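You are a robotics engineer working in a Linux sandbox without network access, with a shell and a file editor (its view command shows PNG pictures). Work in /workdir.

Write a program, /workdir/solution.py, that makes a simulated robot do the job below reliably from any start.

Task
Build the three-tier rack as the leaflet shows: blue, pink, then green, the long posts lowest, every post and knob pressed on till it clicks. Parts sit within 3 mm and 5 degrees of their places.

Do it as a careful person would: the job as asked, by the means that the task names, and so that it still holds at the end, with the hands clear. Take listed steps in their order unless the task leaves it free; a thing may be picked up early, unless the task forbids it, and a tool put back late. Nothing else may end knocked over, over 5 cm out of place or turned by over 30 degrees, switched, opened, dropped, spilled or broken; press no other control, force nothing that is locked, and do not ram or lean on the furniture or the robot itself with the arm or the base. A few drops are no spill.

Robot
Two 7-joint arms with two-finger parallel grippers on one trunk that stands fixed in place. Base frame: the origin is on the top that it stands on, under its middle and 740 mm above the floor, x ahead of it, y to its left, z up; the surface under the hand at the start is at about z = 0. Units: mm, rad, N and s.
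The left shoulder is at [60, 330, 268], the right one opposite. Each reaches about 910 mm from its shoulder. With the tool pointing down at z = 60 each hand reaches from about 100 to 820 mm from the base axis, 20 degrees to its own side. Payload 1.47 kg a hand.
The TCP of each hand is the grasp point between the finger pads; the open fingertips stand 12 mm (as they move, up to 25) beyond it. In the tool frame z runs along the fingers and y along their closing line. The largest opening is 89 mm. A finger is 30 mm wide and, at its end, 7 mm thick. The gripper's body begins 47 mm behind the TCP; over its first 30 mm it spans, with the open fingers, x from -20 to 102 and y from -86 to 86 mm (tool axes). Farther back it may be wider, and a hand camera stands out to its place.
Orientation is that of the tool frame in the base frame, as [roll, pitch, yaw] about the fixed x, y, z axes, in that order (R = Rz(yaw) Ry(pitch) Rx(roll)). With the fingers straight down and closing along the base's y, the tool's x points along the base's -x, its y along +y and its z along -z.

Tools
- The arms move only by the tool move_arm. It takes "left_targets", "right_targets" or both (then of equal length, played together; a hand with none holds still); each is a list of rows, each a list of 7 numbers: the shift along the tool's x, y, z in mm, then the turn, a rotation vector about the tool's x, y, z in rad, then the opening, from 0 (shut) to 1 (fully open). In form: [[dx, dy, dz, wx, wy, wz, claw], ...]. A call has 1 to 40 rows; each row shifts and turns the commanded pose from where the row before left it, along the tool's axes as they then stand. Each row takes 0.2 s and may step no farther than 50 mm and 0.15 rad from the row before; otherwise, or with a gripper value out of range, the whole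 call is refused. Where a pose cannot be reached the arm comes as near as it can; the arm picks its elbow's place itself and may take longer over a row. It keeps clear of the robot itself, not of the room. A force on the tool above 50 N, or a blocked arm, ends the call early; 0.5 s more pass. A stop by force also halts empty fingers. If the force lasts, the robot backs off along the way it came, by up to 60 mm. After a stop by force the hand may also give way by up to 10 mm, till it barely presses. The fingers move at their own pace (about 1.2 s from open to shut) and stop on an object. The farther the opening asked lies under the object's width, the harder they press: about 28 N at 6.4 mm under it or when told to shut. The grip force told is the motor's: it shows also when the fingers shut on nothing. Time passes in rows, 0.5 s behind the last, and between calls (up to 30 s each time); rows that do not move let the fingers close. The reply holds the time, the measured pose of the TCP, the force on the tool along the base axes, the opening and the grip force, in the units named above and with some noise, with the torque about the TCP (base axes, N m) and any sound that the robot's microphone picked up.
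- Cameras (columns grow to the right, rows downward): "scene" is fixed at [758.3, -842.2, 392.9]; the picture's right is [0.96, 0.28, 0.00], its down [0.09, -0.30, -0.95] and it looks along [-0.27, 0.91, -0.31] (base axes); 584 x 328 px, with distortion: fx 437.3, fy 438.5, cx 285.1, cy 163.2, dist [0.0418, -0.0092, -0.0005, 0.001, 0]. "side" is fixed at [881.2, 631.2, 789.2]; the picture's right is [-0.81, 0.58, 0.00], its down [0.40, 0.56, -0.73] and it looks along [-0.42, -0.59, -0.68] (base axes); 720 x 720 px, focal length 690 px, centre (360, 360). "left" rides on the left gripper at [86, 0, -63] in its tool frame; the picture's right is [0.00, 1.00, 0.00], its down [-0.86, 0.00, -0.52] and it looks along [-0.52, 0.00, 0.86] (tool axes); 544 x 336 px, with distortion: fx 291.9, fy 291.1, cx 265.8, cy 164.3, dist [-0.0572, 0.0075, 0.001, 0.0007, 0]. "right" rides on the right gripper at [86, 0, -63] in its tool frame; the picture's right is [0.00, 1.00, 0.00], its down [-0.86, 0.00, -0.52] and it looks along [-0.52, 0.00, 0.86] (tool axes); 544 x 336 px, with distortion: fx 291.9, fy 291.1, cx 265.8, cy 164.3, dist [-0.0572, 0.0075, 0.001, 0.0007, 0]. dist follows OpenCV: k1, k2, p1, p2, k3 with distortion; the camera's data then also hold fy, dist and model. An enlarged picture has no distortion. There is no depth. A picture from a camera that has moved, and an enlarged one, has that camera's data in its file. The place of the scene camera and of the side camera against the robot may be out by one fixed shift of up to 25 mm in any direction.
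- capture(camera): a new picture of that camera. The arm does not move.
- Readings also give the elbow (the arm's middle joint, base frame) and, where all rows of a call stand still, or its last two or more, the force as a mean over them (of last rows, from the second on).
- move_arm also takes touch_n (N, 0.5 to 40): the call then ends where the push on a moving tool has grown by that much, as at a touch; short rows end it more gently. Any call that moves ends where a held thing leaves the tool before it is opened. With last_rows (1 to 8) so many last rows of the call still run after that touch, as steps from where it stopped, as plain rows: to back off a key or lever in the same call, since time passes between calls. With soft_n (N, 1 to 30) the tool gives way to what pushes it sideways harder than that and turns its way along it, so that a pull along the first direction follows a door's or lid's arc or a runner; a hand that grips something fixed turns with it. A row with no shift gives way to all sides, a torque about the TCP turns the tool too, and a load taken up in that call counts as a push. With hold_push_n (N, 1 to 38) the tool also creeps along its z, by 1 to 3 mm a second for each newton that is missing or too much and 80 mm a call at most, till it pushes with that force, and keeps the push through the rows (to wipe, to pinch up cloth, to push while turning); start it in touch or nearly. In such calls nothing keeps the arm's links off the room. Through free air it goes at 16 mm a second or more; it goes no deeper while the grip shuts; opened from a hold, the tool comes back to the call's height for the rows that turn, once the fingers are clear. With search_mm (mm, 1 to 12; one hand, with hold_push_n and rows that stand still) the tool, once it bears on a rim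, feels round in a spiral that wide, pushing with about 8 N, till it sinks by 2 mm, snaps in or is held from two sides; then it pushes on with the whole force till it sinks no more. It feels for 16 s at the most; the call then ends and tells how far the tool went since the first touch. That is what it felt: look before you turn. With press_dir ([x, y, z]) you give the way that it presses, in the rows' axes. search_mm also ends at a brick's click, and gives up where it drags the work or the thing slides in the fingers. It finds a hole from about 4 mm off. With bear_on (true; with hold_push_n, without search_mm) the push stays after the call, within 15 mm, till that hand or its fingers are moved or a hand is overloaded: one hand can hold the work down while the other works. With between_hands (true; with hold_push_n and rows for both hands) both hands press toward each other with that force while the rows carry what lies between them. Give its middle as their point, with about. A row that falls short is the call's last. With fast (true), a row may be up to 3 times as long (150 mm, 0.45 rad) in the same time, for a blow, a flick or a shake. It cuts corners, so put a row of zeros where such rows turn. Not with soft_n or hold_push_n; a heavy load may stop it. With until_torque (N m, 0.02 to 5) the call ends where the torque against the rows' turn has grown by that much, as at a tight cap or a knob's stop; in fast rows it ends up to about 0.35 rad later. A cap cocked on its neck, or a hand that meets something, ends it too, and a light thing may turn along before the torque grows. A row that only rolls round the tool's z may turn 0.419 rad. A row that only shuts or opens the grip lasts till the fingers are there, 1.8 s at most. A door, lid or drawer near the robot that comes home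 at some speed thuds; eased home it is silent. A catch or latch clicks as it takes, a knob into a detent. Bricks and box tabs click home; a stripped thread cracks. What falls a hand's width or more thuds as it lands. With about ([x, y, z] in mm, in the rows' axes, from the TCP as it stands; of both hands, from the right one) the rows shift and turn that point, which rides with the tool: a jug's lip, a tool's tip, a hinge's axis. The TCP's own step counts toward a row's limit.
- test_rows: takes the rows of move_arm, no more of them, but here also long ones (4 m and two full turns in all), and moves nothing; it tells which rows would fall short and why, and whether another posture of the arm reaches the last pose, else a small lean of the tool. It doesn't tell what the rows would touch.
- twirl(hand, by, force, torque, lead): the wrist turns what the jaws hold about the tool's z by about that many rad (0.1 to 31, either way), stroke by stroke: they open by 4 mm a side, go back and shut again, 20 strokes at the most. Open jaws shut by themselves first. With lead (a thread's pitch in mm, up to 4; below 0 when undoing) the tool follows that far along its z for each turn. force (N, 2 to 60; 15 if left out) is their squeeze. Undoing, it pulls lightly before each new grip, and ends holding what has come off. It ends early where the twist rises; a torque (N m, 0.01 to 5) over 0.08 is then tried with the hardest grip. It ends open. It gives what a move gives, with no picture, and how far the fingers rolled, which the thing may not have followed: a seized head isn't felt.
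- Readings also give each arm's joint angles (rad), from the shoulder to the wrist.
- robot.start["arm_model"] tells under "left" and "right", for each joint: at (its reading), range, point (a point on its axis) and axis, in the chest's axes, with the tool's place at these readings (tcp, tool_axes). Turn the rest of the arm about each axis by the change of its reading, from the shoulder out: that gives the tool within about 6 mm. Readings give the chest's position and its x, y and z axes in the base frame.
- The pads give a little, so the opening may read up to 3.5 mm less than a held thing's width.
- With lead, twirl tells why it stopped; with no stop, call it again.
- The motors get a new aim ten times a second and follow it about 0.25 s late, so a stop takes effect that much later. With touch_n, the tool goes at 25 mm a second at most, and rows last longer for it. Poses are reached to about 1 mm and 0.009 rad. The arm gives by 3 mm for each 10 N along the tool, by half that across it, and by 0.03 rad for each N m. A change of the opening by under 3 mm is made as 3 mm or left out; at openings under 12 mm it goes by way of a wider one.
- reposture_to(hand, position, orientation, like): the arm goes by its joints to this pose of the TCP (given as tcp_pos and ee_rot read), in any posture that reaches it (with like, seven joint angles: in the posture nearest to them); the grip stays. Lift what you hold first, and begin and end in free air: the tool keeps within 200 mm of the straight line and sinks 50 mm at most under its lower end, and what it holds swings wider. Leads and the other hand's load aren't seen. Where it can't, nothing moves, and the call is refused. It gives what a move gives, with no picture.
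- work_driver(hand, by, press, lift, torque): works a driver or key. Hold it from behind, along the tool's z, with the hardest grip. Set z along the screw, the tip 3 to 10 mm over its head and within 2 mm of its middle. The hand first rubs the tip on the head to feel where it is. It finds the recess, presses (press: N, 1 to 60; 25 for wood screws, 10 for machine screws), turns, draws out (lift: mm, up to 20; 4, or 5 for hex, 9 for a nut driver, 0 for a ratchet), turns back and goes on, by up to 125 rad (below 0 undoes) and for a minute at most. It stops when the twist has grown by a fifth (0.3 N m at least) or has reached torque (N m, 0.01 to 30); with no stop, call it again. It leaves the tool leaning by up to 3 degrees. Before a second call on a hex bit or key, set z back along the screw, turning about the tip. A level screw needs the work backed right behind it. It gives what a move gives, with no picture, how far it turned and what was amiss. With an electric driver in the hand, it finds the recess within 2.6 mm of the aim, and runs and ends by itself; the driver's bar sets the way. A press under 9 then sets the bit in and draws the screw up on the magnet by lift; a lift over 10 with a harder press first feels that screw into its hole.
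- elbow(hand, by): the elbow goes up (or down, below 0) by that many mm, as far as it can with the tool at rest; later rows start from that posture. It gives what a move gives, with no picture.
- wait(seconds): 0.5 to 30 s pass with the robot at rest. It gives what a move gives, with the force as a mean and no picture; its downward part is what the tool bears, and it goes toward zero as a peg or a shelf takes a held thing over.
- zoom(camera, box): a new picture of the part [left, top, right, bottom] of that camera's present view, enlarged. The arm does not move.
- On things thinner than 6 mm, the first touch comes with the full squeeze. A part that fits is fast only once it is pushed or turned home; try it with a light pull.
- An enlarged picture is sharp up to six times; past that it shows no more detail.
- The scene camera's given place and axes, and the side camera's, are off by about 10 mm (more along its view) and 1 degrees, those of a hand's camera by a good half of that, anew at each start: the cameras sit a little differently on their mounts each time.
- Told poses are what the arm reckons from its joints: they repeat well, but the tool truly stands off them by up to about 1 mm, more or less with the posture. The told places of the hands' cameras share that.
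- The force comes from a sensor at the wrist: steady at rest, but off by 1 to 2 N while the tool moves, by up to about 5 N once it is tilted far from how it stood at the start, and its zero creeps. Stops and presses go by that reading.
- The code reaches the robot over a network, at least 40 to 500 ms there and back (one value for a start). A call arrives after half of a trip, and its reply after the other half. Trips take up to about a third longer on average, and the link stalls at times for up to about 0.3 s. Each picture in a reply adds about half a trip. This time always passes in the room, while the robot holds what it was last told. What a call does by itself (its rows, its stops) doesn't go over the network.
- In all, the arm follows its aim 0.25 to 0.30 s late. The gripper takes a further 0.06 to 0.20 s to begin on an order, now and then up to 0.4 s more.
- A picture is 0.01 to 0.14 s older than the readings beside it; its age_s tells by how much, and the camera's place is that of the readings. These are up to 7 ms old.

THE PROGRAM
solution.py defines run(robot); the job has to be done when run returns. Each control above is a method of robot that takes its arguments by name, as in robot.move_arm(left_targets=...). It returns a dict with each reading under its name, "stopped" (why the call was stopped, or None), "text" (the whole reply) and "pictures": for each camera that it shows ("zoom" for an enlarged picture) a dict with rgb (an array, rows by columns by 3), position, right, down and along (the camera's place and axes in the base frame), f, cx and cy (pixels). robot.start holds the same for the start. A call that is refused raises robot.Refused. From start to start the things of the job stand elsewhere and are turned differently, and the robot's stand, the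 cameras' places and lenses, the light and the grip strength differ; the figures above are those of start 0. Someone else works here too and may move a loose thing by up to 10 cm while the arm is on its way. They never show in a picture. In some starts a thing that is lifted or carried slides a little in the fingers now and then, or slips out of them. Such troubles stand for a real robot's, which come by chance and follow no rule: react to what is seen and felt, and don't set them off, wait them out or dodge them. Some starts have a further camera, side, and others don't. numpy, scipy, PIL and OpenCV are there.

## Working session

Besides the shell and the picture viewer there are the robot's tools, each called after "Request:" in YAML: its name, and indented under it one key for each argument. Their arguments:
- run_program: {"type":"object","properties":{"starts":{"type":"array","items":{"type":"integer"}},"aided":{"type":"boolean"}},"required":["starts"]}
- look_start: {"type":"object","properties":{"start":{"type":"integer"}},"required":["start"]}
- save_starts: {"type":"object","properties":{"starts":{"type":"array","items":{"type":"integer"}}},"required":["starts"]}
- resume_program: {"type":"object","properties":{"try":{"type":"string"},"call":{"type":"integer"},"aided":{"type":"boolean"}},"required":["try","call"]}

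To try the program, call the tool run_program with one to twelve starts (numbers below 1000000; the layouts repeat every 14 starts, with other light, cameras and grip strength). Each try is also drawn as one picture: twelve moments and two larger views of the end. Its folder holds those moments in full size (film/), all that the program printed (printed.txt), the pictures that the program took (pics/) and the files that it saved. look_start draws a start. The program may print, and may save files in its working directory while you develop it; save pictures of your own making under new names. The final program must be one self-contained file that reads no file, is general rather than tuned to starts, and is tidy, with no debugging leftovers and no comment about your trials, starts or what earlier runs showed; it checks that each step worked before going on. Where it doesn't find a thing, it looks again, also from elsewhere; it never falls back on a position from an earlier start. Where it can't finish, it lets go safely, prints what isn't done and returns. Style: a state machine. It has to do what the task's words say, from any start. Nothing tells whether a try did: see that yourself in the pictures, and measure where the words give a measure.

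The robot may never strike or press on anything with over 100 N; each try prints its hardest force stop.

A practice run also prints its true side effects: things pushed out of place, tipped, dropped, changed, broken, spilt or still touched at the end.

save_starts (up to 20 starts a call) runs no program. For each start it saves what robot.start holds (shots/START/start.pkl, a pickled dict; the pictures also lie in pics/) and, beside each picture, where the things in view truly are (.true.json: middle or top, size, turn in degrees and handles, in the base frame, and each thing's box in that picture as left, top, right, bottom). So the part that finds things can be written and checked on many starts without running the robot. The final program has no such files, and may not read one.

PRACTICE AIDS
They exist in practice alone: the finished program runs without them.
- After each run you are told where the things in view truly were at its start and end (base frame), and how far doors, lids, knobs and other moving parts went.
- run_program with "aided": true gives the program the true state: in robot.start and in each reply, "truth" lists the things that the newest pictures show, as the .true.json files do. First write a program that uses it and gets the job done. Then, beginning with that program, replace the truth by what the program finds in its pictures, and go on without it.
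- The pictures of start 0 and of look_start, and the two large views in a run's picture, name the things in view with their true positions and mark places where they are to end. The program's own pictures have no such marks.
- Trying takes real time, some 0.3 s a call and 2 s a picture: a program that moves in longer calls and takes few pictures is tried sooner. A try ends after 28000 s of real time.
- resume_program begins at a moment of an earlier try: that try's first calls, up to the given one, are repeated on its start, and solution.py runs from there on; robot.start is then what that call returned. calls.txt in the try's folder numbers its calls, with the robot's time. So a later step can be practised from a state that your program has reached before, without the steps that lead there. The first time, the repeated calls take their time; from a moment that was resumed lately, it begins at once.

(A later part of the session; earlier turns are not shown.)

```bash
cd /workdir && ls && wc -l src/* && cat src/1_geometry.py src/2_vision.py
```

```text
__pycache__
build.py
chk.py
dev.py
devsol.py
e1.py
e10.py
e2.py
e3.py
e4.py
e5.py
e6.py
e7.py
e8.py
e9.py
ed.py
fv.py
inhand.py
kin.py
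lg.py
mont.py
off.py
old
pics
pk.py
rack.py
runs
shots
solution.py
src
start0
stock.py
sv.py
t1.py
t2.py
t3.py
t4.py
t5.py
t6.py
t7.py
t8.py
t9.py
v
xlib.py
  319 src/1_geometry.py
  250 src/2_vision.py
  240 src/3_finding.py
  343 src/4_arms.py
  206 src/5_planning.py
  526 src/6_machine.py
 1884 total
"""Builds the three-tier rack with two arms, guided by the hand cameras and the wrist forces.

The file has five parts: shapes, vision, arms, grasp planning and the state machine.
Lengths are in mm, angles in rad, forces in N. A pose is a 4 x 4 matrix in the base frame.
"""
from collections import Counter
from dataclasses import dataclass, replace
from enum import Enum, auto
from functools import cached_property, lru_cache
from itertools import product

import cv2
import numpy as np
from numpy.linalg import inv, norm
from scipy.optimize import least_squares
from scipy.spatial.distance import cdist
from scipy.spatial.transform import Rotation

# ---------------------------------------------------------------------------------- shapes

UP = np.array([0.0, 0.0, 1.0])
BOARD = 12.0                  # thickness of the kit board
BOARD_DEPTH, BOARD_WIDTH = 350.0, 800.0
TABLE_MARGIN = 15.0           # from the board's front edge to the table's
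RADIUS = 9.5                  # of posts and knobs
STUD = 10.0                   # height of a stud
BOSS = 26.0                   # height of a tier's corner boss
WALL = 22.0                   # height of a tier's wall
FLOOR = 3.0                   # thickness of a tier's floor
HALF_X, HALF_Y = 92.0, 57.0   # from a tier's middle to its studs
CORNERS = [(HALF_X, HALF_Y), (-HALF_X, HALF_Y), (-HALF_X, -HALF_Y), (HALF_X, -HALF_Y)]
LEAFLET_WIDTH, LEAFLET_HEIGHT, LEAFLET_LEAN = 420.0, 300.0, 0.47
TIERS = ("blue", "pink", "green")
FITTINGS = ("long post", "short post", "knob")      # what is pressed onto each tier
LENGTH = {"long post": 70.0, "short post": 50.0, "knob": 22.0}      # without the stud


def pose(shift=(0, 0, 0), turn=(0, 0, 0)):
    matrix = np.eye(4)
    matrix[:3, :3] = Rotation.from_rotvec(np.array(turn, float)).as_matrix()
    matrix[:3, 3] = shift
    return matrix


def frame(x_axis, z_axis, origin):
    matrix = np.eye(4)
    matrix[:3] = np.c_[x_axis, np.cross(z_axis, x_axis), z_axis, origin]
    return matrix


def carry(matrix, points):
    return np.asarray(points, float) @ matrix[:3, :3].T + matrix[:3, 3]


def turn_of(matrix):
    return Rotation.from_matrix(matrix[:3, :3]).as_rotvec()


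def swing(start, end):
    """The smallest turn that takes one unit vector to another."""
    axis = np.cross(start, end)
    return axis * np.arctan2(norm(axis), np.dot(start, end)) / max(norm(axis), 1e-12)


def raised(matrix, height):
    return pose(height * UP) @ matrix


def wrap(angle):
    return (angle + np.pi) % (2 * np.pi) - np.pi


def gap(balls, others):
    """The least distance between two sets of balls, each given as rows of (centre, radius)."""
    return (cdist(balls[:, :3], others[:, :3]) - balls[:, 3:] - others[:, 3]).min(initial=np.inf)


class Lathe:
    """A convex body of revolution about an upright axis. Its profile lists (radius, height);
    the rings named in `creases` show as edges even where they are no part of the silhouette."""

    def __init__(self, profile, creases=(), foot=(0, 0, 0)):
        self.profile, self.creases = np.array(profile, float), creases
        self.foot = np.array(foot, float)
        self.radius = self.profile[:, 0].max()
        self.low, self.high = self.profile[0, 1], self.profile[-1, 1]

    def at(self, shift):
        return Lathe(self.profile, self.creases, self.foot + shift)

    def outline(self, eye, step):
        """Rows of (point, tangent) along the edges that are seen from the eye."""
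        eye = eye - self.foot
        knots = np.vstack([(0, self.low), self.profile, (0, self.high)])
        runs = np.diff(knots, axis=0)
        away, bearing = np.hypot(*eye[:2]) + 1e-9, np.arctan2(eye[1], eye[0])
        rows = []
        for i, (r, h) in enumerate(self.profile):
            a = np.linspace(-np.pi, np.pi, int(2 * np.pi * r / step), endpoint=False)
            below, above = (dh * (away * np.cos(a) - r) > dr * (eye[2] - h)
                            for dr, dh in runs[i:i + 2])
            a = a[below | above if i in self.creases else below ^ above] + bearing
            rows.append(np.c_[r * np.cos(a), r * np.sin(a), h + 0 * a,
                              -np.sin(a), np.cos(a), 0 * a])
            dr, dh = run = runs[i + 1]
            graze = (r + dr * (eye[2] - h) / dh) / away if dh > step else 1
            if abs(graze) < 1:
                count = int(norm(run) / step)
                line = (r, h) + np.outer((np.arange(count) + 0.5) / count, run)
                for a in (bearing + np.arccos(graze), bearing - np.arccos(graze)):
                    plane = np.array([[np.cos(a), np.sin(a), 0], UP])
                    rows.append(np.c_[line @ plane, np.tile(run @ plane / norm(run), (count, 1))])
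        return np.vstack(rows) + np.r_[self.foot, 0, 0, 0]

    def hides(self, points, eye, margin):
        start, ray = points - self.foot, eye - points + 1e-9
        a, b = (ray[:, :2] ** 2).sum(1), (start[:, :2] * ray[:, :2]).sum(1)
        square = b * b - a * ((start[:, :2] ** 2).sum(1) - (self.radius + margin) ** 2)
        root = np.sqrt(np.maximum(square, 0))
        ends = (np.array([[self.low - margin], [self.high + margin]]) - start[:, 2]) / ray[:, 2]
        enter = np.maximum((-b - root) / a, ends.min(0)).clip(0)
        return enter < np.minimum((root - b) / a, ends.max(0))

    def balls(self):
        """Rows of (centre, radius) of spheres that together stand in for the body."""
        inset = min(0.7 * self.radius, (self.high - self.low) / 2)
        heights = np.linspace(self.low + inset, self.high - inset,
                              int((self.high - self.low) / 6) + 1)
        return np.c_[self.foot + np.outer(heights, UP), self.radius + 0 * heights]


class Box:
    """A block along the axes. Only a block that is `edged` adds its long edges to outlines."""

    def __init__(self, corner, opposite, edged=False):
        self.low, self.high = np.minimum(corner, opposite) * 1.0, np.maximum(corner, opposite) * 1.0
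        self.edged = edged

    def at(self, shift):
        return Box(self.low + shift, self.high + shift, self.edged)

    def outline(self, eye, step):
        rows = [np.empty((0, 6))]
        if self.edged:
            along = int(np.argmax(self.high - self.low))
            across = 1 - along
            ends, facing = (self.low, self.high), (eye < self.low, eye > self.high)
            places = np.arange(self.low[along], self.high[along], 4 * step)
            for side, top in product((0, 1), repeat=2):
                if facing[side][across] != facing[top][2]:
                    line = np.zeros((len(places), 6))
                    line[:, along], line[:, 3 + along] = places, 1
                    line[:, across], line[:, 2] = ends[side][across], ends[top][2]
                    rows.append(line)
        return np.vstack(rows)

    def hides(self, points, eye, margin):
        ray = eye - points + 1e-9
        near, far = (self.low - margin - points) / ray, (self.high + margin - points) / ray
        return np.minimum(near, far).max(1).clip(0) < np.maximum(near, far).min(1)

    def distance(self, centres, radii):
        outside = np.maximum(self.low - centres, centres - self.high).clip(0)
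        return (norm(outside, axis=1) - radii).min(initial=np.inf)

    def balls(self):
        size = self.high - self.low
        radius = size.min() / 2
        spans = [np.linspace(low + radius, high - radius, int(np.ceil(length / (5 + radius))) + 1)
                 for low, high, length in zip(self.low, self.high, size - 2 * radius)]
        return np.array(list(product(*spans, [radius])))


class Shape:
    """A rigid thing made of lathes and boxes."""

    def __init__(self, solids):
        self.solids = list(solids)

    def outline(self, eye, step):
        pieces = [solid.outline(eye, step) for solid in self.solids]
        owner = np.repeat(np.arange(len(pieces)), [len(piece) for piece in pieces])
        rows = np.vstack(pieces)
        for i, solid in enumerate(self.solids):
            seen = (owner == i) | ~solid.hides(rows[:, :3], eye, 0.5)
            rows, owner = rows[seen], owner[seen]
        return rows

    @cached_property
    def balls(self):
        return np.vstack([solid.balls() for solid in self.solids])

    @cached_property
    def bounds(self):
        centres, radii = self.balls[:, :3], self.balls[:, 3:]
        return Box((centres - radii).min(0), (centres + radii).max(0))


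def pillar(radius, height):
    """A post or a boss: a socket below, a stud on top."""
    return [Lathe([(5.6, 0), (radius - 0.7, 0), (radius, 0.7), (radius, height - 0.7),
                   (radius - 0.7, height)], creases=(0,)),
            Lathe([(5, height), (5, height + STUD - 1.5), (3.8, height + STUD)])]


def tier_shape():
    solids = [solid.at((x, y, 0)) for x, y in CORNERS for solid in pillar(10.5, BOSS)]
    for x, y in CORNERS[::2]:
        solids.append(Box((-x, y - 1.5, 0), (x, y + 1.5, WALL), edged=True))
        solids.append(Box((x - 1.5, -y, 0), (x + 1.5, y, WALL), edged=True))
    return Shape(solids + [Box((-HALF_X, -HALF_Y, 0), (HALF_X, HALF_Y, FLOOR))])


def board_rim():
    x, y, size = BOARD_DEPTH / 2, BOARD_WIDTH / 2, BOARD - FLOOR
    return Shape(Box((side * x, side * y, 0), (side * far_x, side * far_y, -size))
                 for side in (1, -1) for far_x, far_y in ((x - size, -y), (-x, y - size)))


SHAPES = {
    "board": board_rim(),
    **dict.fromkeys(TIERS, tier_shape()),
    "long post": Shape(pillar(RADIUS, LENGTH["long post"])),
    "short post": Shape(pillar(RADIUS, LENGTH["short post"])),
    "knob": Shape([Lathe([(5.6, 0), (8.8, 0), (RADIUS, 0.7), (RADIUS, 17), (5.5, 22)], (0,))]),
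    "peg": Shape([Lathe([(4.3, 0), (4.3, 8), (3.5, 9)])]),
}


def full_length(name):
    return LENGTH[name] + STUD * (name != "knob")


def storey(level):
    """How high the foot of a tier stands above the foot of the rack."""
    return sum(BOSS + LENGTH[name] for name in FITTINGS[:level])


def seat_of(level, corner):
    return np.array([*CORNERS[corner], storey(level) + BOSS])


@lru_cache(maxsize=None)
def rack_shape(level, corners, lowest=0):
    """The rack up to the tier of that level, with fittings on the given corners of that tier."""
    solids = []
    for each in range(lowest, level + 1):
        solids += [solid.at(storey(each) * UP) for solid in SHAPES[TIERS[each]].solids]
        solids += [solid.at(seat_of(each, corner)) for solid in SHAPES[FITTINGS[each]].solids
                   for corner in (corners if each == level else range(4))]
    return Shape(solids)


def fingertip(opening):
    """How far the fingertips stand beyond the TCP."""
    return np.interp(opening, [0, 19, 40, 65, 89], [24.1, 25, 23.5, 19.5, 12])


@lru_cache(maxsize=None)
def gripper_shape(opening):
    """Pads, fingers and knuckles, then linkage, body, plug and wrist."""
    tip, half = fingertip(opening), opening / 2
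    boxes = []
    for side in (1, -1):
        boxes += [Box((-16, side * half, tip - 41), (16, side * (half + 6.5), tip)),
                  Box((-10, side * half, tip - 41), (10, side * (half + 13), tip - 10)),
                  Box((-11, side * half, tip - 62), (11, side * (half + 28), tip - 38))]
    return Shape(boxes + [Box((-12, -52 - 0.8 * half, -62), (12, 52 + 0.8 * half, -34)),
                          Box((-25, -50, -145), (37, 50, -45)),
                          Box((-54, -22, -122), (-20, 22, -78)),
                          Box((-46, -46, -330), (46, 46, -145))])


CAMERA_BOXES = [Box((68, -14, -102), (103, 14, -45)), Box((30, -14, -115), (85, 14, -70))]


@dataclass(frozen=True, eq=False)
class Body:
    """A thing at a pose. Its origin is the middle of its foot, its z runs up its axis."""
    name: str
    pose: np.ndarray
    shape: Shape

    @classmethod
    def of(cls, name, place):
        return cls(name, place, SHAPES[name])

    @property
    def foot(self):
        return self.pose[:3, 3]

    @property
    def axis(self):
        return self.pose[:3, 2]

    @cached_property
    def balls(self):
        return np.c_[carry(self.pose, self.shape.balls[:, :3]), self.shape.balls[:, 3]]

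    @property
    def middle(self):
        return (self.balls[:, :3].min(0) + self.balls[:, :3].max(0)) / 2

    def at(self, place):
        return replace(self, pose=place)

    def hides(self, points, eye, margin=1.5):
        back = inv(self.pose)
        points, eye = carry(back, points), carry(back, eye)
        hidden = self.shape.bounds.hides(points, eye, margin)
        if hidden.any():
            near = points[hidden]
            hidden[hidden] = np.any([s.hides(near, eye, margin) for s in self.shape.solids], axis=0)
        return hidden


def balls_of(bodies):
    return np.vstack([np.empty((0, 4))] + [body.balls for body in bodies])


# ---------------------------------------------------------------------------------- vision

HUES = {"blue": (203, 30, 0.22), "pink": (342, 24, 0.22), "green": (130, 45, 0.15),
        "brown": (33, 15, 0.24)}       # middle and half width in degrees, least saturation
SOCKET_PIXELS = 400                    # smaller gaps in a white patch count as part of it
DIRECTIONS = 12                        # edge directions told apart in a coarse search


class View:
    """An undistorted picture of a hand camera."""

    def __init__(self, picture, mount, opening):
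        self.rgb = np.asarray(picture["rgb"])
        self.size = np.array(self.rgb.shape[1::-1])
        self.focal = picture["f"]
        self.centre = np.array([picture["cx"], picture["cy"]]) - 0.5
        self.told, self.mount, self.opening = camera_pose(picture), mount, round(opening)
        self.depths = {}
        self.correct(np.zeros(6))

    def correct(self, error, bias=(0, 0, 0)):
        """Allows for the camera's shift and turn on its mount, and for the arm's own offset."""
        self.camera = pose(bias) @ self.told @ pose(error[:3], error[3:])
        self.tool = pose(bias) @ self.told @ inv(self.mount)
        self.gripper = Body("gripper", self.tool, gripper_shape(self.opening))
        return self

    @property
    def eye(self):
        return self.camera[:3, 3]

    def project(self, points):
        """The pixels of points, and the pixels per mm there."""
        local = (points - self.eye) @ self.camera[:3, :3]
        scale = self.focal / np.maximum(local[..., 2], 1e-3)
        return local[..., :2] * scale[..., None] + self.centre, scale

    def shows(self, points):
        pixels, _ = self.project(points)
        return ((pixels > 3) & (pixels < self.size - 4)).all(-1)

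    def sees(self, points, others=(), margin=1.5):
        seen = self.shows(points)
        for body in (self.gripper, *others):
            seen[seen] = ~body.hides(points[seen], self.eye, margin)
        return seen

    @cached_property
    def smooth(self):
        return cv2.GaussianBlur(self.rgb.astype(np.float32), (0, 0), 0.8)

    @cached_property
    def hsv(self):
        """Hue, saturation and value, with the colour cast of the black board taken out."""
        value = self.smooth.max(2)
        low, high = np.percentile(value, [12, 30])
        cast = np.median(self.smooth[(value >= low) & (value <= high)], axis=0) + 1
        return cv2.split(cv2.cvtColor(self.smooth * (cast.mean() / cast), cv2.COLOR_RGB2HSV))

    def mask(self, colour):
        hue, saturation, value = self.hsv
        if colour == "black":
            return value < 1.5 * np.percentile(value, 25)
        if colour == "white":
            ground = cv2.morphologyEx(value, cv2.MORPH_OPEN, np.ones((31, 31), np.uint8))
            gaps = ((saturation > 0.2) | (value < ground + 28)).astype(np.uint8)
            _, patches = cv2.connectedComponents(gaps, connectivity=4)
            return (patches == 0) | (np.bincount(patches.ravel()) < SOCKET_PIXELS)[patches]
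        middle, width, least = HUES[colour]
        return (abs((hue - middle + 180) % 360 - 180) < width) & (saturation > least) & (value > 50)

    def is_pale(self, point, colour):
        """Whether the point appears bright and not of that colour."""
        column, row = np.rint(self.project(point)[0]).astype(int)
        return self.hsv[2][row, column] > 70 and self.depth_in(colour, point) < 0

    def depth_in(self, colour, points):
        """How many mm inside a patch of that colour the points appear; negative outside."""
        if colour not in self.depths:
            mask = self.mask(colour).astype(np.uint8)
            inside, outside = (cv2.distanceTransform(m, cv2.DIST_L2, 5) for m in (mask, 1 - mask))
            depth = (inside - outside)[1:-1, 1:-1].clip(-999, 999).astype(np.float16)
            self.depths[colour] = np.pad(depth, 1, constant_values=-999)
        pixels, scale = self.project(points)
        pixels = np.clip(np.rint(pixels), 0, self.size - 1).astype(int)
        return self.depths[colour][pixels[..., 1], pixels[..., 0]] / scale

    def trace(self, body, others):
        """The visible outline of a body: points, their pixels, picture normals and scales."""
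        _, scale = self.project(body.middle)
        rows = body.shape.outline(carry(inv(body.pose), self.eye), np.clip(2 / scale, 0.8, 2))
        points = carry(body.pose, rows[:, :3])
        seen = self.sees(points, others)
        points, tangents = points[seen], rows[seen, 3:] @ body.pose[:3, :3].T
        pixels, scale = self.project(points)
        normals = (self.project(points + 0.1 * tangents)[0] - pixels)[:, ::-1] * (1, -1)
        return points, pixels, normals / (norm(normals, axis=1, keepdims=True) + 1e-12), scale

    def edges(self, pixels, normals, reach):
        """The offset along each normal to the edge nearby, and that edge's strength."""
        steps = np.arange(-np.ceil(reach) - 2, np.ceil(reach) + 2.1, 0.5)
        across = pixels[:, None] + steps[:, None] * normals[:, None]
        along = (normals[:, ::-1] * (1, -1))[:, None]
        profile = np.mean([cv2.remap(self.smooth, (across + k * along).astype(np.float32), None,
                                     cv2.INTER_LINEAR, borderMode=cv2.BORDER_REPLICATE)
                           for k in (-1.5, 0, 1.5)], axis=0)
        slope, steps = norm(profile[:, 4:] - profile[:, :-4], axis=2) / 2, steps[3:-3]
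        before, here, after = slope[:, :-2], slope[:, 1:-1], slope[:, 2:]
        peaks = np.where((here >= before) & (here > after), here, 0)
        best = np.argmax(np.sqrt(peaks) * np.exp(-0.5 * (steps / reach) ** 2), axis=1)
        before, here, after, peaks = (a[np.arange(len(best)), best]
                                      for a in (before, here, after, peaks))
        bend = np.minimum(before - 2 * here + after, -1e-6)
        return steps[best] + np.clip(0.25 * (before - after) / bend, -0.25, 0.25), peaks

    @lru_cache(maxsize=8)
    def edge_maps(self, blur):
        """For each edge direction, how clearly every pixel lies on such an edge (0 to 255)."""
        picture = cv2.GaussianBlur(self.smooth, (0, 0), blur) * (blur / 8)
        dx, dy = cv2.Sobel(picture, -1, 1, 0), cv2.Sobel(picture, -1, 0, 1)
        xx, xy, yy = (dx * dx).sum(2), (dx * dy).sum(2), (dy * dy).sum(2)
        maps = []
        for angle in np.arange(DIRECTIONS) * np.pi / DIRECTIONS:
            c, s = float(np.cos(angle)), float(np.sin(angle))
            across = (c * c * xx + 2 * c * s * xy + s * s * yy).clip(0)
            strength = (np.sqrt(across) - np.sqrt((xx + yy - across).clip(0))).clip(0)
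            maps.append((255 * strength / (strength + 15)).astype(np.uint8))
        return np.array(maps)


def camera_pose(picture):
    axes = np.c_[picture["right"], picture["down"], picture["along"]]
    return pose(picture["position"], turn_of(axes))


@dataclass
class Match:
    """Outline points, each with the pixel and the normal of the edge found for it."""
    view: View
    points: np.ndarray
    pixels: np.ndarray
    normals: np.ndarray
    noise: np.ndarray
    tried: int

    def errors(self, motion):
        """How far the moved points lie from their edges, in units of the noise."""
        pixels, _ = self.view.project(carry(motion, self.points))
        return ((pixels - self.pixels) * self.normals).sum(1) / self.noise


def match(view, body, others, reach):
    """Pairs the body's outline with the picture's edges within `reach` mm."""
    points, pixels, normals, scale = view.trace(body, others)
    if len(points) < 12:
        return None
    offset, strength = view.edges(pixels, normals, max(1.8, reach * np.median(scale)))
    good = strength > 4
    return Match(view, points[good], (pixels + offset[:, None] * normals)[good], normals[good],
                 np.hypot(0.4, 0.15 * scale[good]), len(points))


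def sweep(views, body, others, pivot, ranges):
    """Tries a grid of shifts and turns about the pivot; gives the motion that fits best."""
    spans = [np.arange(-round(half / step), round(half / step) + 1) * step
             for half, step in (ranges.get(i, (0, 1)) for i in range(6))]
    shifts = np.array(list(product(*spans[:3])), float)
    turns = [pose(turn=turn) for turn in product(*spans[3:])]
    scores = np.tile(-1e-6 * norm(shifts, axis=1), (len(turns), 1))
    for view in views:
        points, _, normals, scale = view.trace(body, others)
        if len(points) < 12:
            continue
        maps = view.edge_maps(float(np.clip(np.round(3 * np.median(scale)) / 5, 0.8, 3)))
        stride = len(points) // 200 + 1
        bins = np.rint(np.arctan2(*normals[::stride].T[::-1]) * DIRECTIONS / np.pi).astype(int)
        for score, turn in zip(scores, turns):
            turned = carry(pivot @ turn @ inv(pivot), points[::stride])
            pixels, _ = view.project(turned + (shifts @ pivot[:3, :3].T)[:, None])
            pixels = np.clip(np.rint(pixels), 0, view.size - 1).astype(int)
            score += maps[bins % DIRECTIONS, pixels[..., 1], pixels[..., 0]].sum(1)
    turn, shift = np.unravel_index(scores.argmax(), scores.shape)
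    return pose(shifts[shift]) @ turns[turn]


def align(views, body, spread, ranges=None, others=(), pivot=None):
    """Fits a body to the edges in the views.

    `spread` tells how far it may be out in each shift and turn of the pivot's axes (the base's
    axes at its middle, if none is given). `ranges` maps some of these six to (half range, step)
    for a coarse search. Gives the fitted body and the share of its outline that was found.
    """
    pivot = pose(body.middle) if pivot is None else pivot
    local = inv(pivot) @ body.pose
    motion = sweep(views, body, others, pivot, ranges) if ranges else np.eye(4)
    stiffness = np.diag(1 / np.square(spread))
    support = 0.0
    for reach, slack in ((2.0, 4), (1.2, 2.5), (0.7, 1.5), (0.7, 1.5)):
        here = pivot @ motion
        matches = [m for view in views if (m := match(view, body.at(here @ local), others, reach))]
        if not matches:
            return body, 0.0
        nudges = [here @ pose(d[:3], d[3:]) @ inv(here) for d in 1e-4 * np.eye(7, 6, -1)]
        errors, *nudged = (np.concatenate([m.errors(nudge) for m in matches]) for nudge in nudges)
        slopes = (nudged - errors).T / 1e-4
        gone, step = np.r_[motion[:3, 3], turn_of(motion)], np.zeros(6)
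        for _ in range(6):
            weighted = 0.1 * slopes.T / (1 + ((errors + slopes @ step) / slack) ** 2) ** 2
            step = -np.linalg.solve(weighted @ slopes + stiffness,
                                    weighted @ errors + stiffness @ gone)
        motion = motion @ pose(step[:3], step[3:])
        support = int(np.sum(abs(errors + slopes @ step) < 2)) / sum(m.tried for m in matches)
    return body.at(pivot @ motion @ local), support


def calibrate(views, tier):
    """Finds a camera's error from its views of one tier that lies on the board.

    Gives that error, the tier, and the share of its outline that was found.
    """
    seen = []
    for view in views:
        found, support = align([view], tier, (15, 15, 10, 0.02, 0.02, 0.05),
                               {0: (21, 1.5), 1: (21, 1.5), 2: (9, 4.5), 5: (0.04, 0.02)})
        if support > 0.5:
            seen.append((view, found))
    if len(seen) < len(views) - 1:
        return np.zeros(6), tier, 0.0
    views, fits = zip(*seen)
    spread = np.array([8, 8, 8, 0.02, 0.02, 0.02, 20, 20, 0.2, 0.002, 0.002, 0.1])

    def adopt(x):
        x = x * spread
        for view in views:
            view.correct(x[:6])
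        return tier.at(tier.pose @ pose(x[6:9], x[9:]))

    def errors(x, pairs):
        place = adopt(x).pose
        return np.concatenate([3 * x] + [m.errors(place @ inv(fit.pose)) for m, fit in pairs])

    x = np.zeros(len(spread))
    for reach in (0.7, 1.0, 0.7):
        pairs = [(m, fit) for view, fit in zip(views, fits) if (m := match(view, fit, (), reach))]
        result = least_squares(errors, x, loss="soft_l1", args=(pairs,))
        x = result.x
        fits = [adopt(x)] * len(views)
    return (x * spread)[:6], fits[0], np.sum(abs(result.fun) < 2) / sum(m.tried for m, _ in pairs)
```

```bash
cd /workdir && cat src/3_finding.py
```

```text
def plane_grid(step, height):
    """Points over the whole working area at one height, as rows by columns by 3."""
    x, y = np.meshgrid(np.arange(130, 700, step), np.arange(-680, 680, step), indexing="ij")
    return np.dstack([x, y, np.full(x.shape, height)]).astype(float)


def shortfall(views, colour, points, radius, others=(), snug=False):
    """How many mm a ball at each point sticks out of that colour's patches, 10 at the most, as a
    mean over the views. With `snug`, a patch much wider than the ball counts against it too."""
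    flat = points.reshape(-1, 3)
    outs = [radius - view.depth_in(colour, flat) for view in views]
    hopeful = np.flatnonzero(sum(out < 5 for out in outs) > 1)
    total, count = np.zeros(len(flat)), np.zeros(len(flat))
    for view, out in zip(views, outs):
        seen = hopeful[view.sees(flat[hopeful], others, margin=4)]
        total[seen] += np.maximum(out[seen], snug * (-4 - out[seen])).clip(0, 10)
        count[seen] += 1
    return np.where(count > 1, total / count.clip(1), 10).reshape(points.shape[:-1])


def nearest(views, body, count, others=()):
    """The views that show the body best."""
    def merit(view):
        return view.sees(body.balls[:, :3], others).mean() / norm(view.eye - body.middle)
    return sorted(views, key=merit)[-count:]


def tier_guesses(views, name, height):
    """The places where a patch of the tier's colour has a tier's size, best first."""
    step = 4.0
    grid = plane_grid(step, height + WALL / 2)
    cover = 1 - (shortfall(views, name, grid, 2.0) / 5).clip(0, 1).astype(np.float32)
    x, y = np.mgrid[-36:37, -36:37] * step
    yaws, scores = np.arange(0, np.pi, np.pi / 60), []
    for yaw in yaws:
        beyond = np.maximum(abs(x * np.cos(yaw) + y * np.sin(yaw)) - HALF_X,
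                            abs(y * np.cos(yaw) - x * np.sin(yaw)) - HALF_Y)
        inside, ring = beyond < 3, (beyond >= 3) & (beyond < 24)
        scores.append(cv2.filter2D(cover, -1, inside / inside.sum() - 0.6 * ring / ring.sum()))
    best, turn = np.max(scores, axis=0), np.argmax(scores, axis=0)
    while best.max() > 0.4:
        cell = np.unravel_index(best.argmax(), best.shape)
        yield Body.of(name, pose((*grid[cell][:2], height), yaws[turn[cell]] * UP))
        best[norm(grid - grid[cell], axis=2) < 120] = 0


def best_fit(fits):
    return max(fits, key=lambda fit: fit[1], default=(None, 0.0))


def find_tier(views, guesses, others=(), count=3):
    """The tier that fits best near any of the guesses, or None."""
    ranges = {0: (16, 2), 1: (16, 2), 2: (6, 6), 5: (0.125, 0.025)}
    tier, support = best_fit(align(nearest(views, guess, count, others), guess,
                                   (20, 20, 5, 0.1, 0.1, 0.2), ranges, others) for guess in guesses)
    return tier if support > 0.55 else None


def askew_guesses(views, name, others):
    """Poses of any height and tilt in which the tier fits into its colour's patches. They are
    bred from random ones."""
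    space = np.array([plane_grid(12.0, height) for height in range(15, 240, 15)])
    inside = space[shortfall(views, name, space, 2.0, others) < 1]
    shell = np.array(list(product(np.linspace(-HALF_X, HALF_X, 5), (-HALF_Y, HALF_Y), (-10, 10)))
                     + [(x, y, 22) for x, y in CORNERS]
                     + [(1.08 * x, 1.13 * y, z) for x, y in CORNERS for z in (-10, 14)])
    random = np.random.default_rng(0)
    for _ in range(4 * (len(inside) > 20)):
        breed = np.c_[random.choice(inside, 600), random.normal(0, (0.5, 0.5, 1), (600, 3))]
        for spread in np.geomspace(1, 0.03, 20):
            breed += spread * random.normal(0, (15, 15, 15, 0.2, 0.2, 0.2), breed.shape)
            turns = Rotation.from_rotvec(breed[:, 3:]).as_matrix()
            points = breed[:, None, :3] + shell @ turns.transpose(0, 2, 1)
            misses = sum(view.depth_in(name, points).clip(-20, 0) * view.shows(points)
                         for view in views)
            breed = np.repeat(breed[np.argsort(-misses.sum(1))[:60]], 10, axis=0)
        yield Body.of(name, pose(breed[0, :3], breed[0, 3:]) @ pose(-WALL / 2 * UP))


def find_board(views):
    """The rim of the black board, placed like a tier whose floor is the board's top."""
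    step = 4.0
    grid = plane_grid(step, BOARD)
    cover = 1.0 * (shortfall(views, "black", grid, 0.0) < 2)
    scores = cv2.blur(cover, (int(BOARD_WIDTH / step), int(BOARD_DEPTH / step)))
    middle = grid[np.unravel_index(scores.argmax(), scores.shape)]
    return Body.of("board", pose(middle - FLOOR * UP))


def find_leaflet(views):
    """The wide white sheet that leans back behind the board, found by its lower edge; or None."""
    step = 4.0
    grid = plane_grid(step, 4.0)
    cover = 1.0 * (shortfall(views, "white", grid, 0.0) < 4)
    edge = np.outer([1] * 10 + [-2] * 5, np.ones(int(LEAFLET_WIDTH / step)))
    scores = cv2.filter2D(cover, -1, edge / edge.clip(0).sum(), anchor=(edge.shape[1] // 2, 10))
    if scores.max() < 0.3:
        return None
    foot = grid[np.unravel_index(scores.argmax(), scores.shape)]
    slab = Box((-20, -LEAFLET_WIDTH / 2 - 12, -10), (4, LEAFLET_WIDTH / 2 + 12, LEAFLET_HEIGHT))
    return Body("leaflet", pose(foot, (0, -LEAFLET_LEAN, 0)), Shape([slab]))


def floor_under(points, floors):
    """The height of what is under each point: the table, the board or the floor of a tier."""
    heights = np.zeros(np.shape(points)[:-1])
    for body in floors:
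        local, bounds = carry(inv(body.pose), points), body.shape.bounds
        inset = 9 * (body.name != "board")
        inside = ((local > bounds.low + inset) & (local < bounds.high - inset))[..., :2].all(-1)
        heights = np.where(inside, body.foot[2] + FLOOR, heights)
    return heights


def resting(name, middle, axis):
    """A post or knob with the middle of its body at a point."""
    return Body.of(name, pose(middle, swing(UP, axis + 1e-9)) @ pose(-LENGTH[name] / 2 * UP))


def body_middle(part):
    return carry(part.pose, LENGTH[part.name] / 2 * UP)


def heading(yaw):
    return np.array([np.cos(yaw), np.sin(yaw), 0.0])


def yaw_of(vector):
    return np.arctan2(vector[1], vector[0])


def is_upright(body):
    return body.axis[2] > 0.9


def stands(body):
    return bool(abs(body.axis[2]) > 0.9)


def settled(part, floor):
    """The part as it comes to rest on a floor of that height."""
    axis = UP * np.sign(part.axis[2]) if stands(part) else heading(yaw_of(part.axis))
    height = floor + (LENGTH[part.name] / 2 if stands(part) else RADIUS)
    return resting(part.name, (*body_middle(part)[:2], height), axis)


def fit_part(views, part, others=(), roam=4.0, sink=1.0, lean=0.0):
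    """Fits a loose post or knob near where it is thought to be, whichever way round it lies."""
    def fit(axis):
        guess = resting(part.name, body_middle(part), axis)
        ranges = {0: (roam, 1), 1: (roam, 1), 2: (12 * lean, 3)}
        if not stands(guess):
            ranges.update({4: (lean, 0.1), 5: (0.18, 0.06)})
        pivot = pose(body_middle(part), yaw_of(axis) * UP)
        return align(views, guess, (6, 6, sink, 0.03 * sink, 0.03 * sink, 0.3), ranges, others, pivot)

    if part.name != "knob":
        return best_fit(map(fit, [part.axis] + [-part.axis] * (not stands(part))))
    knob, support = fit(UP)
    toppled = [-UP, *map(heading, np.arange(12) * np.pi / 6)] * (support < 0.85)
    other, other_support = best_fit(map(fit, toppled))
    return (other, other_support) if other_support > support + 0.15 else (knob, support)


def part_guesses(views, names, grid, others):
    """Rows of (merit, kind, middle, axis) for posts and knobs that fit into the white patches."""
    step = grid[1, 0, 0] - grid[0, 0, 0]
    lying = {radius: shortfall(views, "white", grid, radius, others, snug=True)
             for radius in (RADIUS, STUD / 2)}
    cells = np.argwhere(lying[RADIUS] < 6)
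    seeds = grid[tuple(cells.T)]
    rows = [np.empty((0, 8))]
    for name in names:
        length = LENGTH[name]
        beads = [(s, RADIUS) for s in np.linspace(0, length - 2 * RADIUS, int(length / 12) + 1)]
        beads += [(length - RADIUS + STUD / 2, STUD / 2)] * (name != "knob")
        for axis in [UP, *map(heading, np.arange(32 * (name != "knob")) * np.pi / 16)]:
            if axis is UP:
                misses = [shortfall(views, "white", seeds + s * UP, radius, others, snug=True)
                          for s, radius in beads]
            else:
                misses = [lying[radius][tuple((np.rint(cells + s * axis[:2] / step).astype(int)
                                               % grid.shape[:2]).T)] for s, radius in beads]
            merit = (3.5 - np.sqrt(np.mean(np.square(misses), axis=0))) * length
            middles = seeds + (length / 2 - RADIUS) * axis
            kinds = 0 * merit + FITTINGS.index(name)
            rows.append(np.c_[merit, kinds, middles, 0 * middles + axis][merit > 0])
    return np.vstack(rows)


def find_parts(views, wanted, board, tiers, others):
    """Maps the loose posts and knobs to the share of their outline that was found. While fewer
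    than wanted are clearly seen on a floor, it also looks for some that lean on other things."""
    grid, found = plane_grid(2.0, RADIUS), {}
    grid = grid[grid[:, 0, 0] < board.foot[0] + BOARD_DEPTH / 2 + TABLE_MARGIN]
    floors = [board, *tiers]
    grid[..., 2] += floor_under(grid, floors)
    for lift, lean in ((0, 0.0), (12, 0.5)):
        clear = Counter(part.name for part, support in found.items() if support > 0.7)
        tries = {name: 14 for name, count in wanted.items() if clear[name] < count}
        guesses = part_guesses(views, tries, grid + lift * UP, others) if tries else []
        while len(guesses):
            row = guesses[guesses[:, 0].argmax()]
            guess = resting(FITTINGS[int(row[1])], row[2:5], row[5:])
            known = [*others, *(part for part, support in found.items()
                                if support > 0.7 and LENGTH[part.name] >= LENGTH[guess.name])]
            alike = guesses[:, 1] == row[1]
            spent = alike & (norm(guesses[:, 2:5] - row[2:5], axis=1) < 9)
            if gap(guess.balls, balls_of(known)) > -8:
                tries[guess.name] -= 1
                part, support = fit_part(nearest(views, guess, 4, known), guess, known, 4, 3, lean)
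                flat = settled(part, floor_under(body_middle(part), floors))
                part = flat if abs(flat.balls - part.balls).max() < 4 else part
                rivals = [rival for rival in found if gap(part.balls, rival.balls) < -5]
                if support > max(map(found.get, rivals), default=0.6):
                    found = {p: s for p, s in found.items() if p not in rivals} | {part: support}
                if support > 0.7:
                    spent |= cdist(guesses[:, 2:5], part.balls[:, :3]).min(1) < 14
            guesses = guesses[~(spent if tries[guess.name] else alike)]
    return found


def find_pegs(views, others):
    """The brown pegs that stand on the board."""
    seeds = plane_grid(2.0, BOARD + 6).reshape(-1, 3)
    misses = shortfall(views, "brown", seeds, 6.0, others, snug=True)
    pegs = []
    while misses.min() < 4.5:
        seed = seeds[misses.argmin()]
        pegs.append(Body.of("peg", pose((*seed[:2], BOARD))))
        misses[norm(seeds - seed, axis=1) < 15] = np.inf
    return pegs


def bare_spots(views, others):
    """Points of the board around which nothing but board is seen."""
    spots = plane_grid(12.0, BOARD).reshape(-1, 3)
    return spots[shortfall(views, "black", spots, 36.0, others) < 3]
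```

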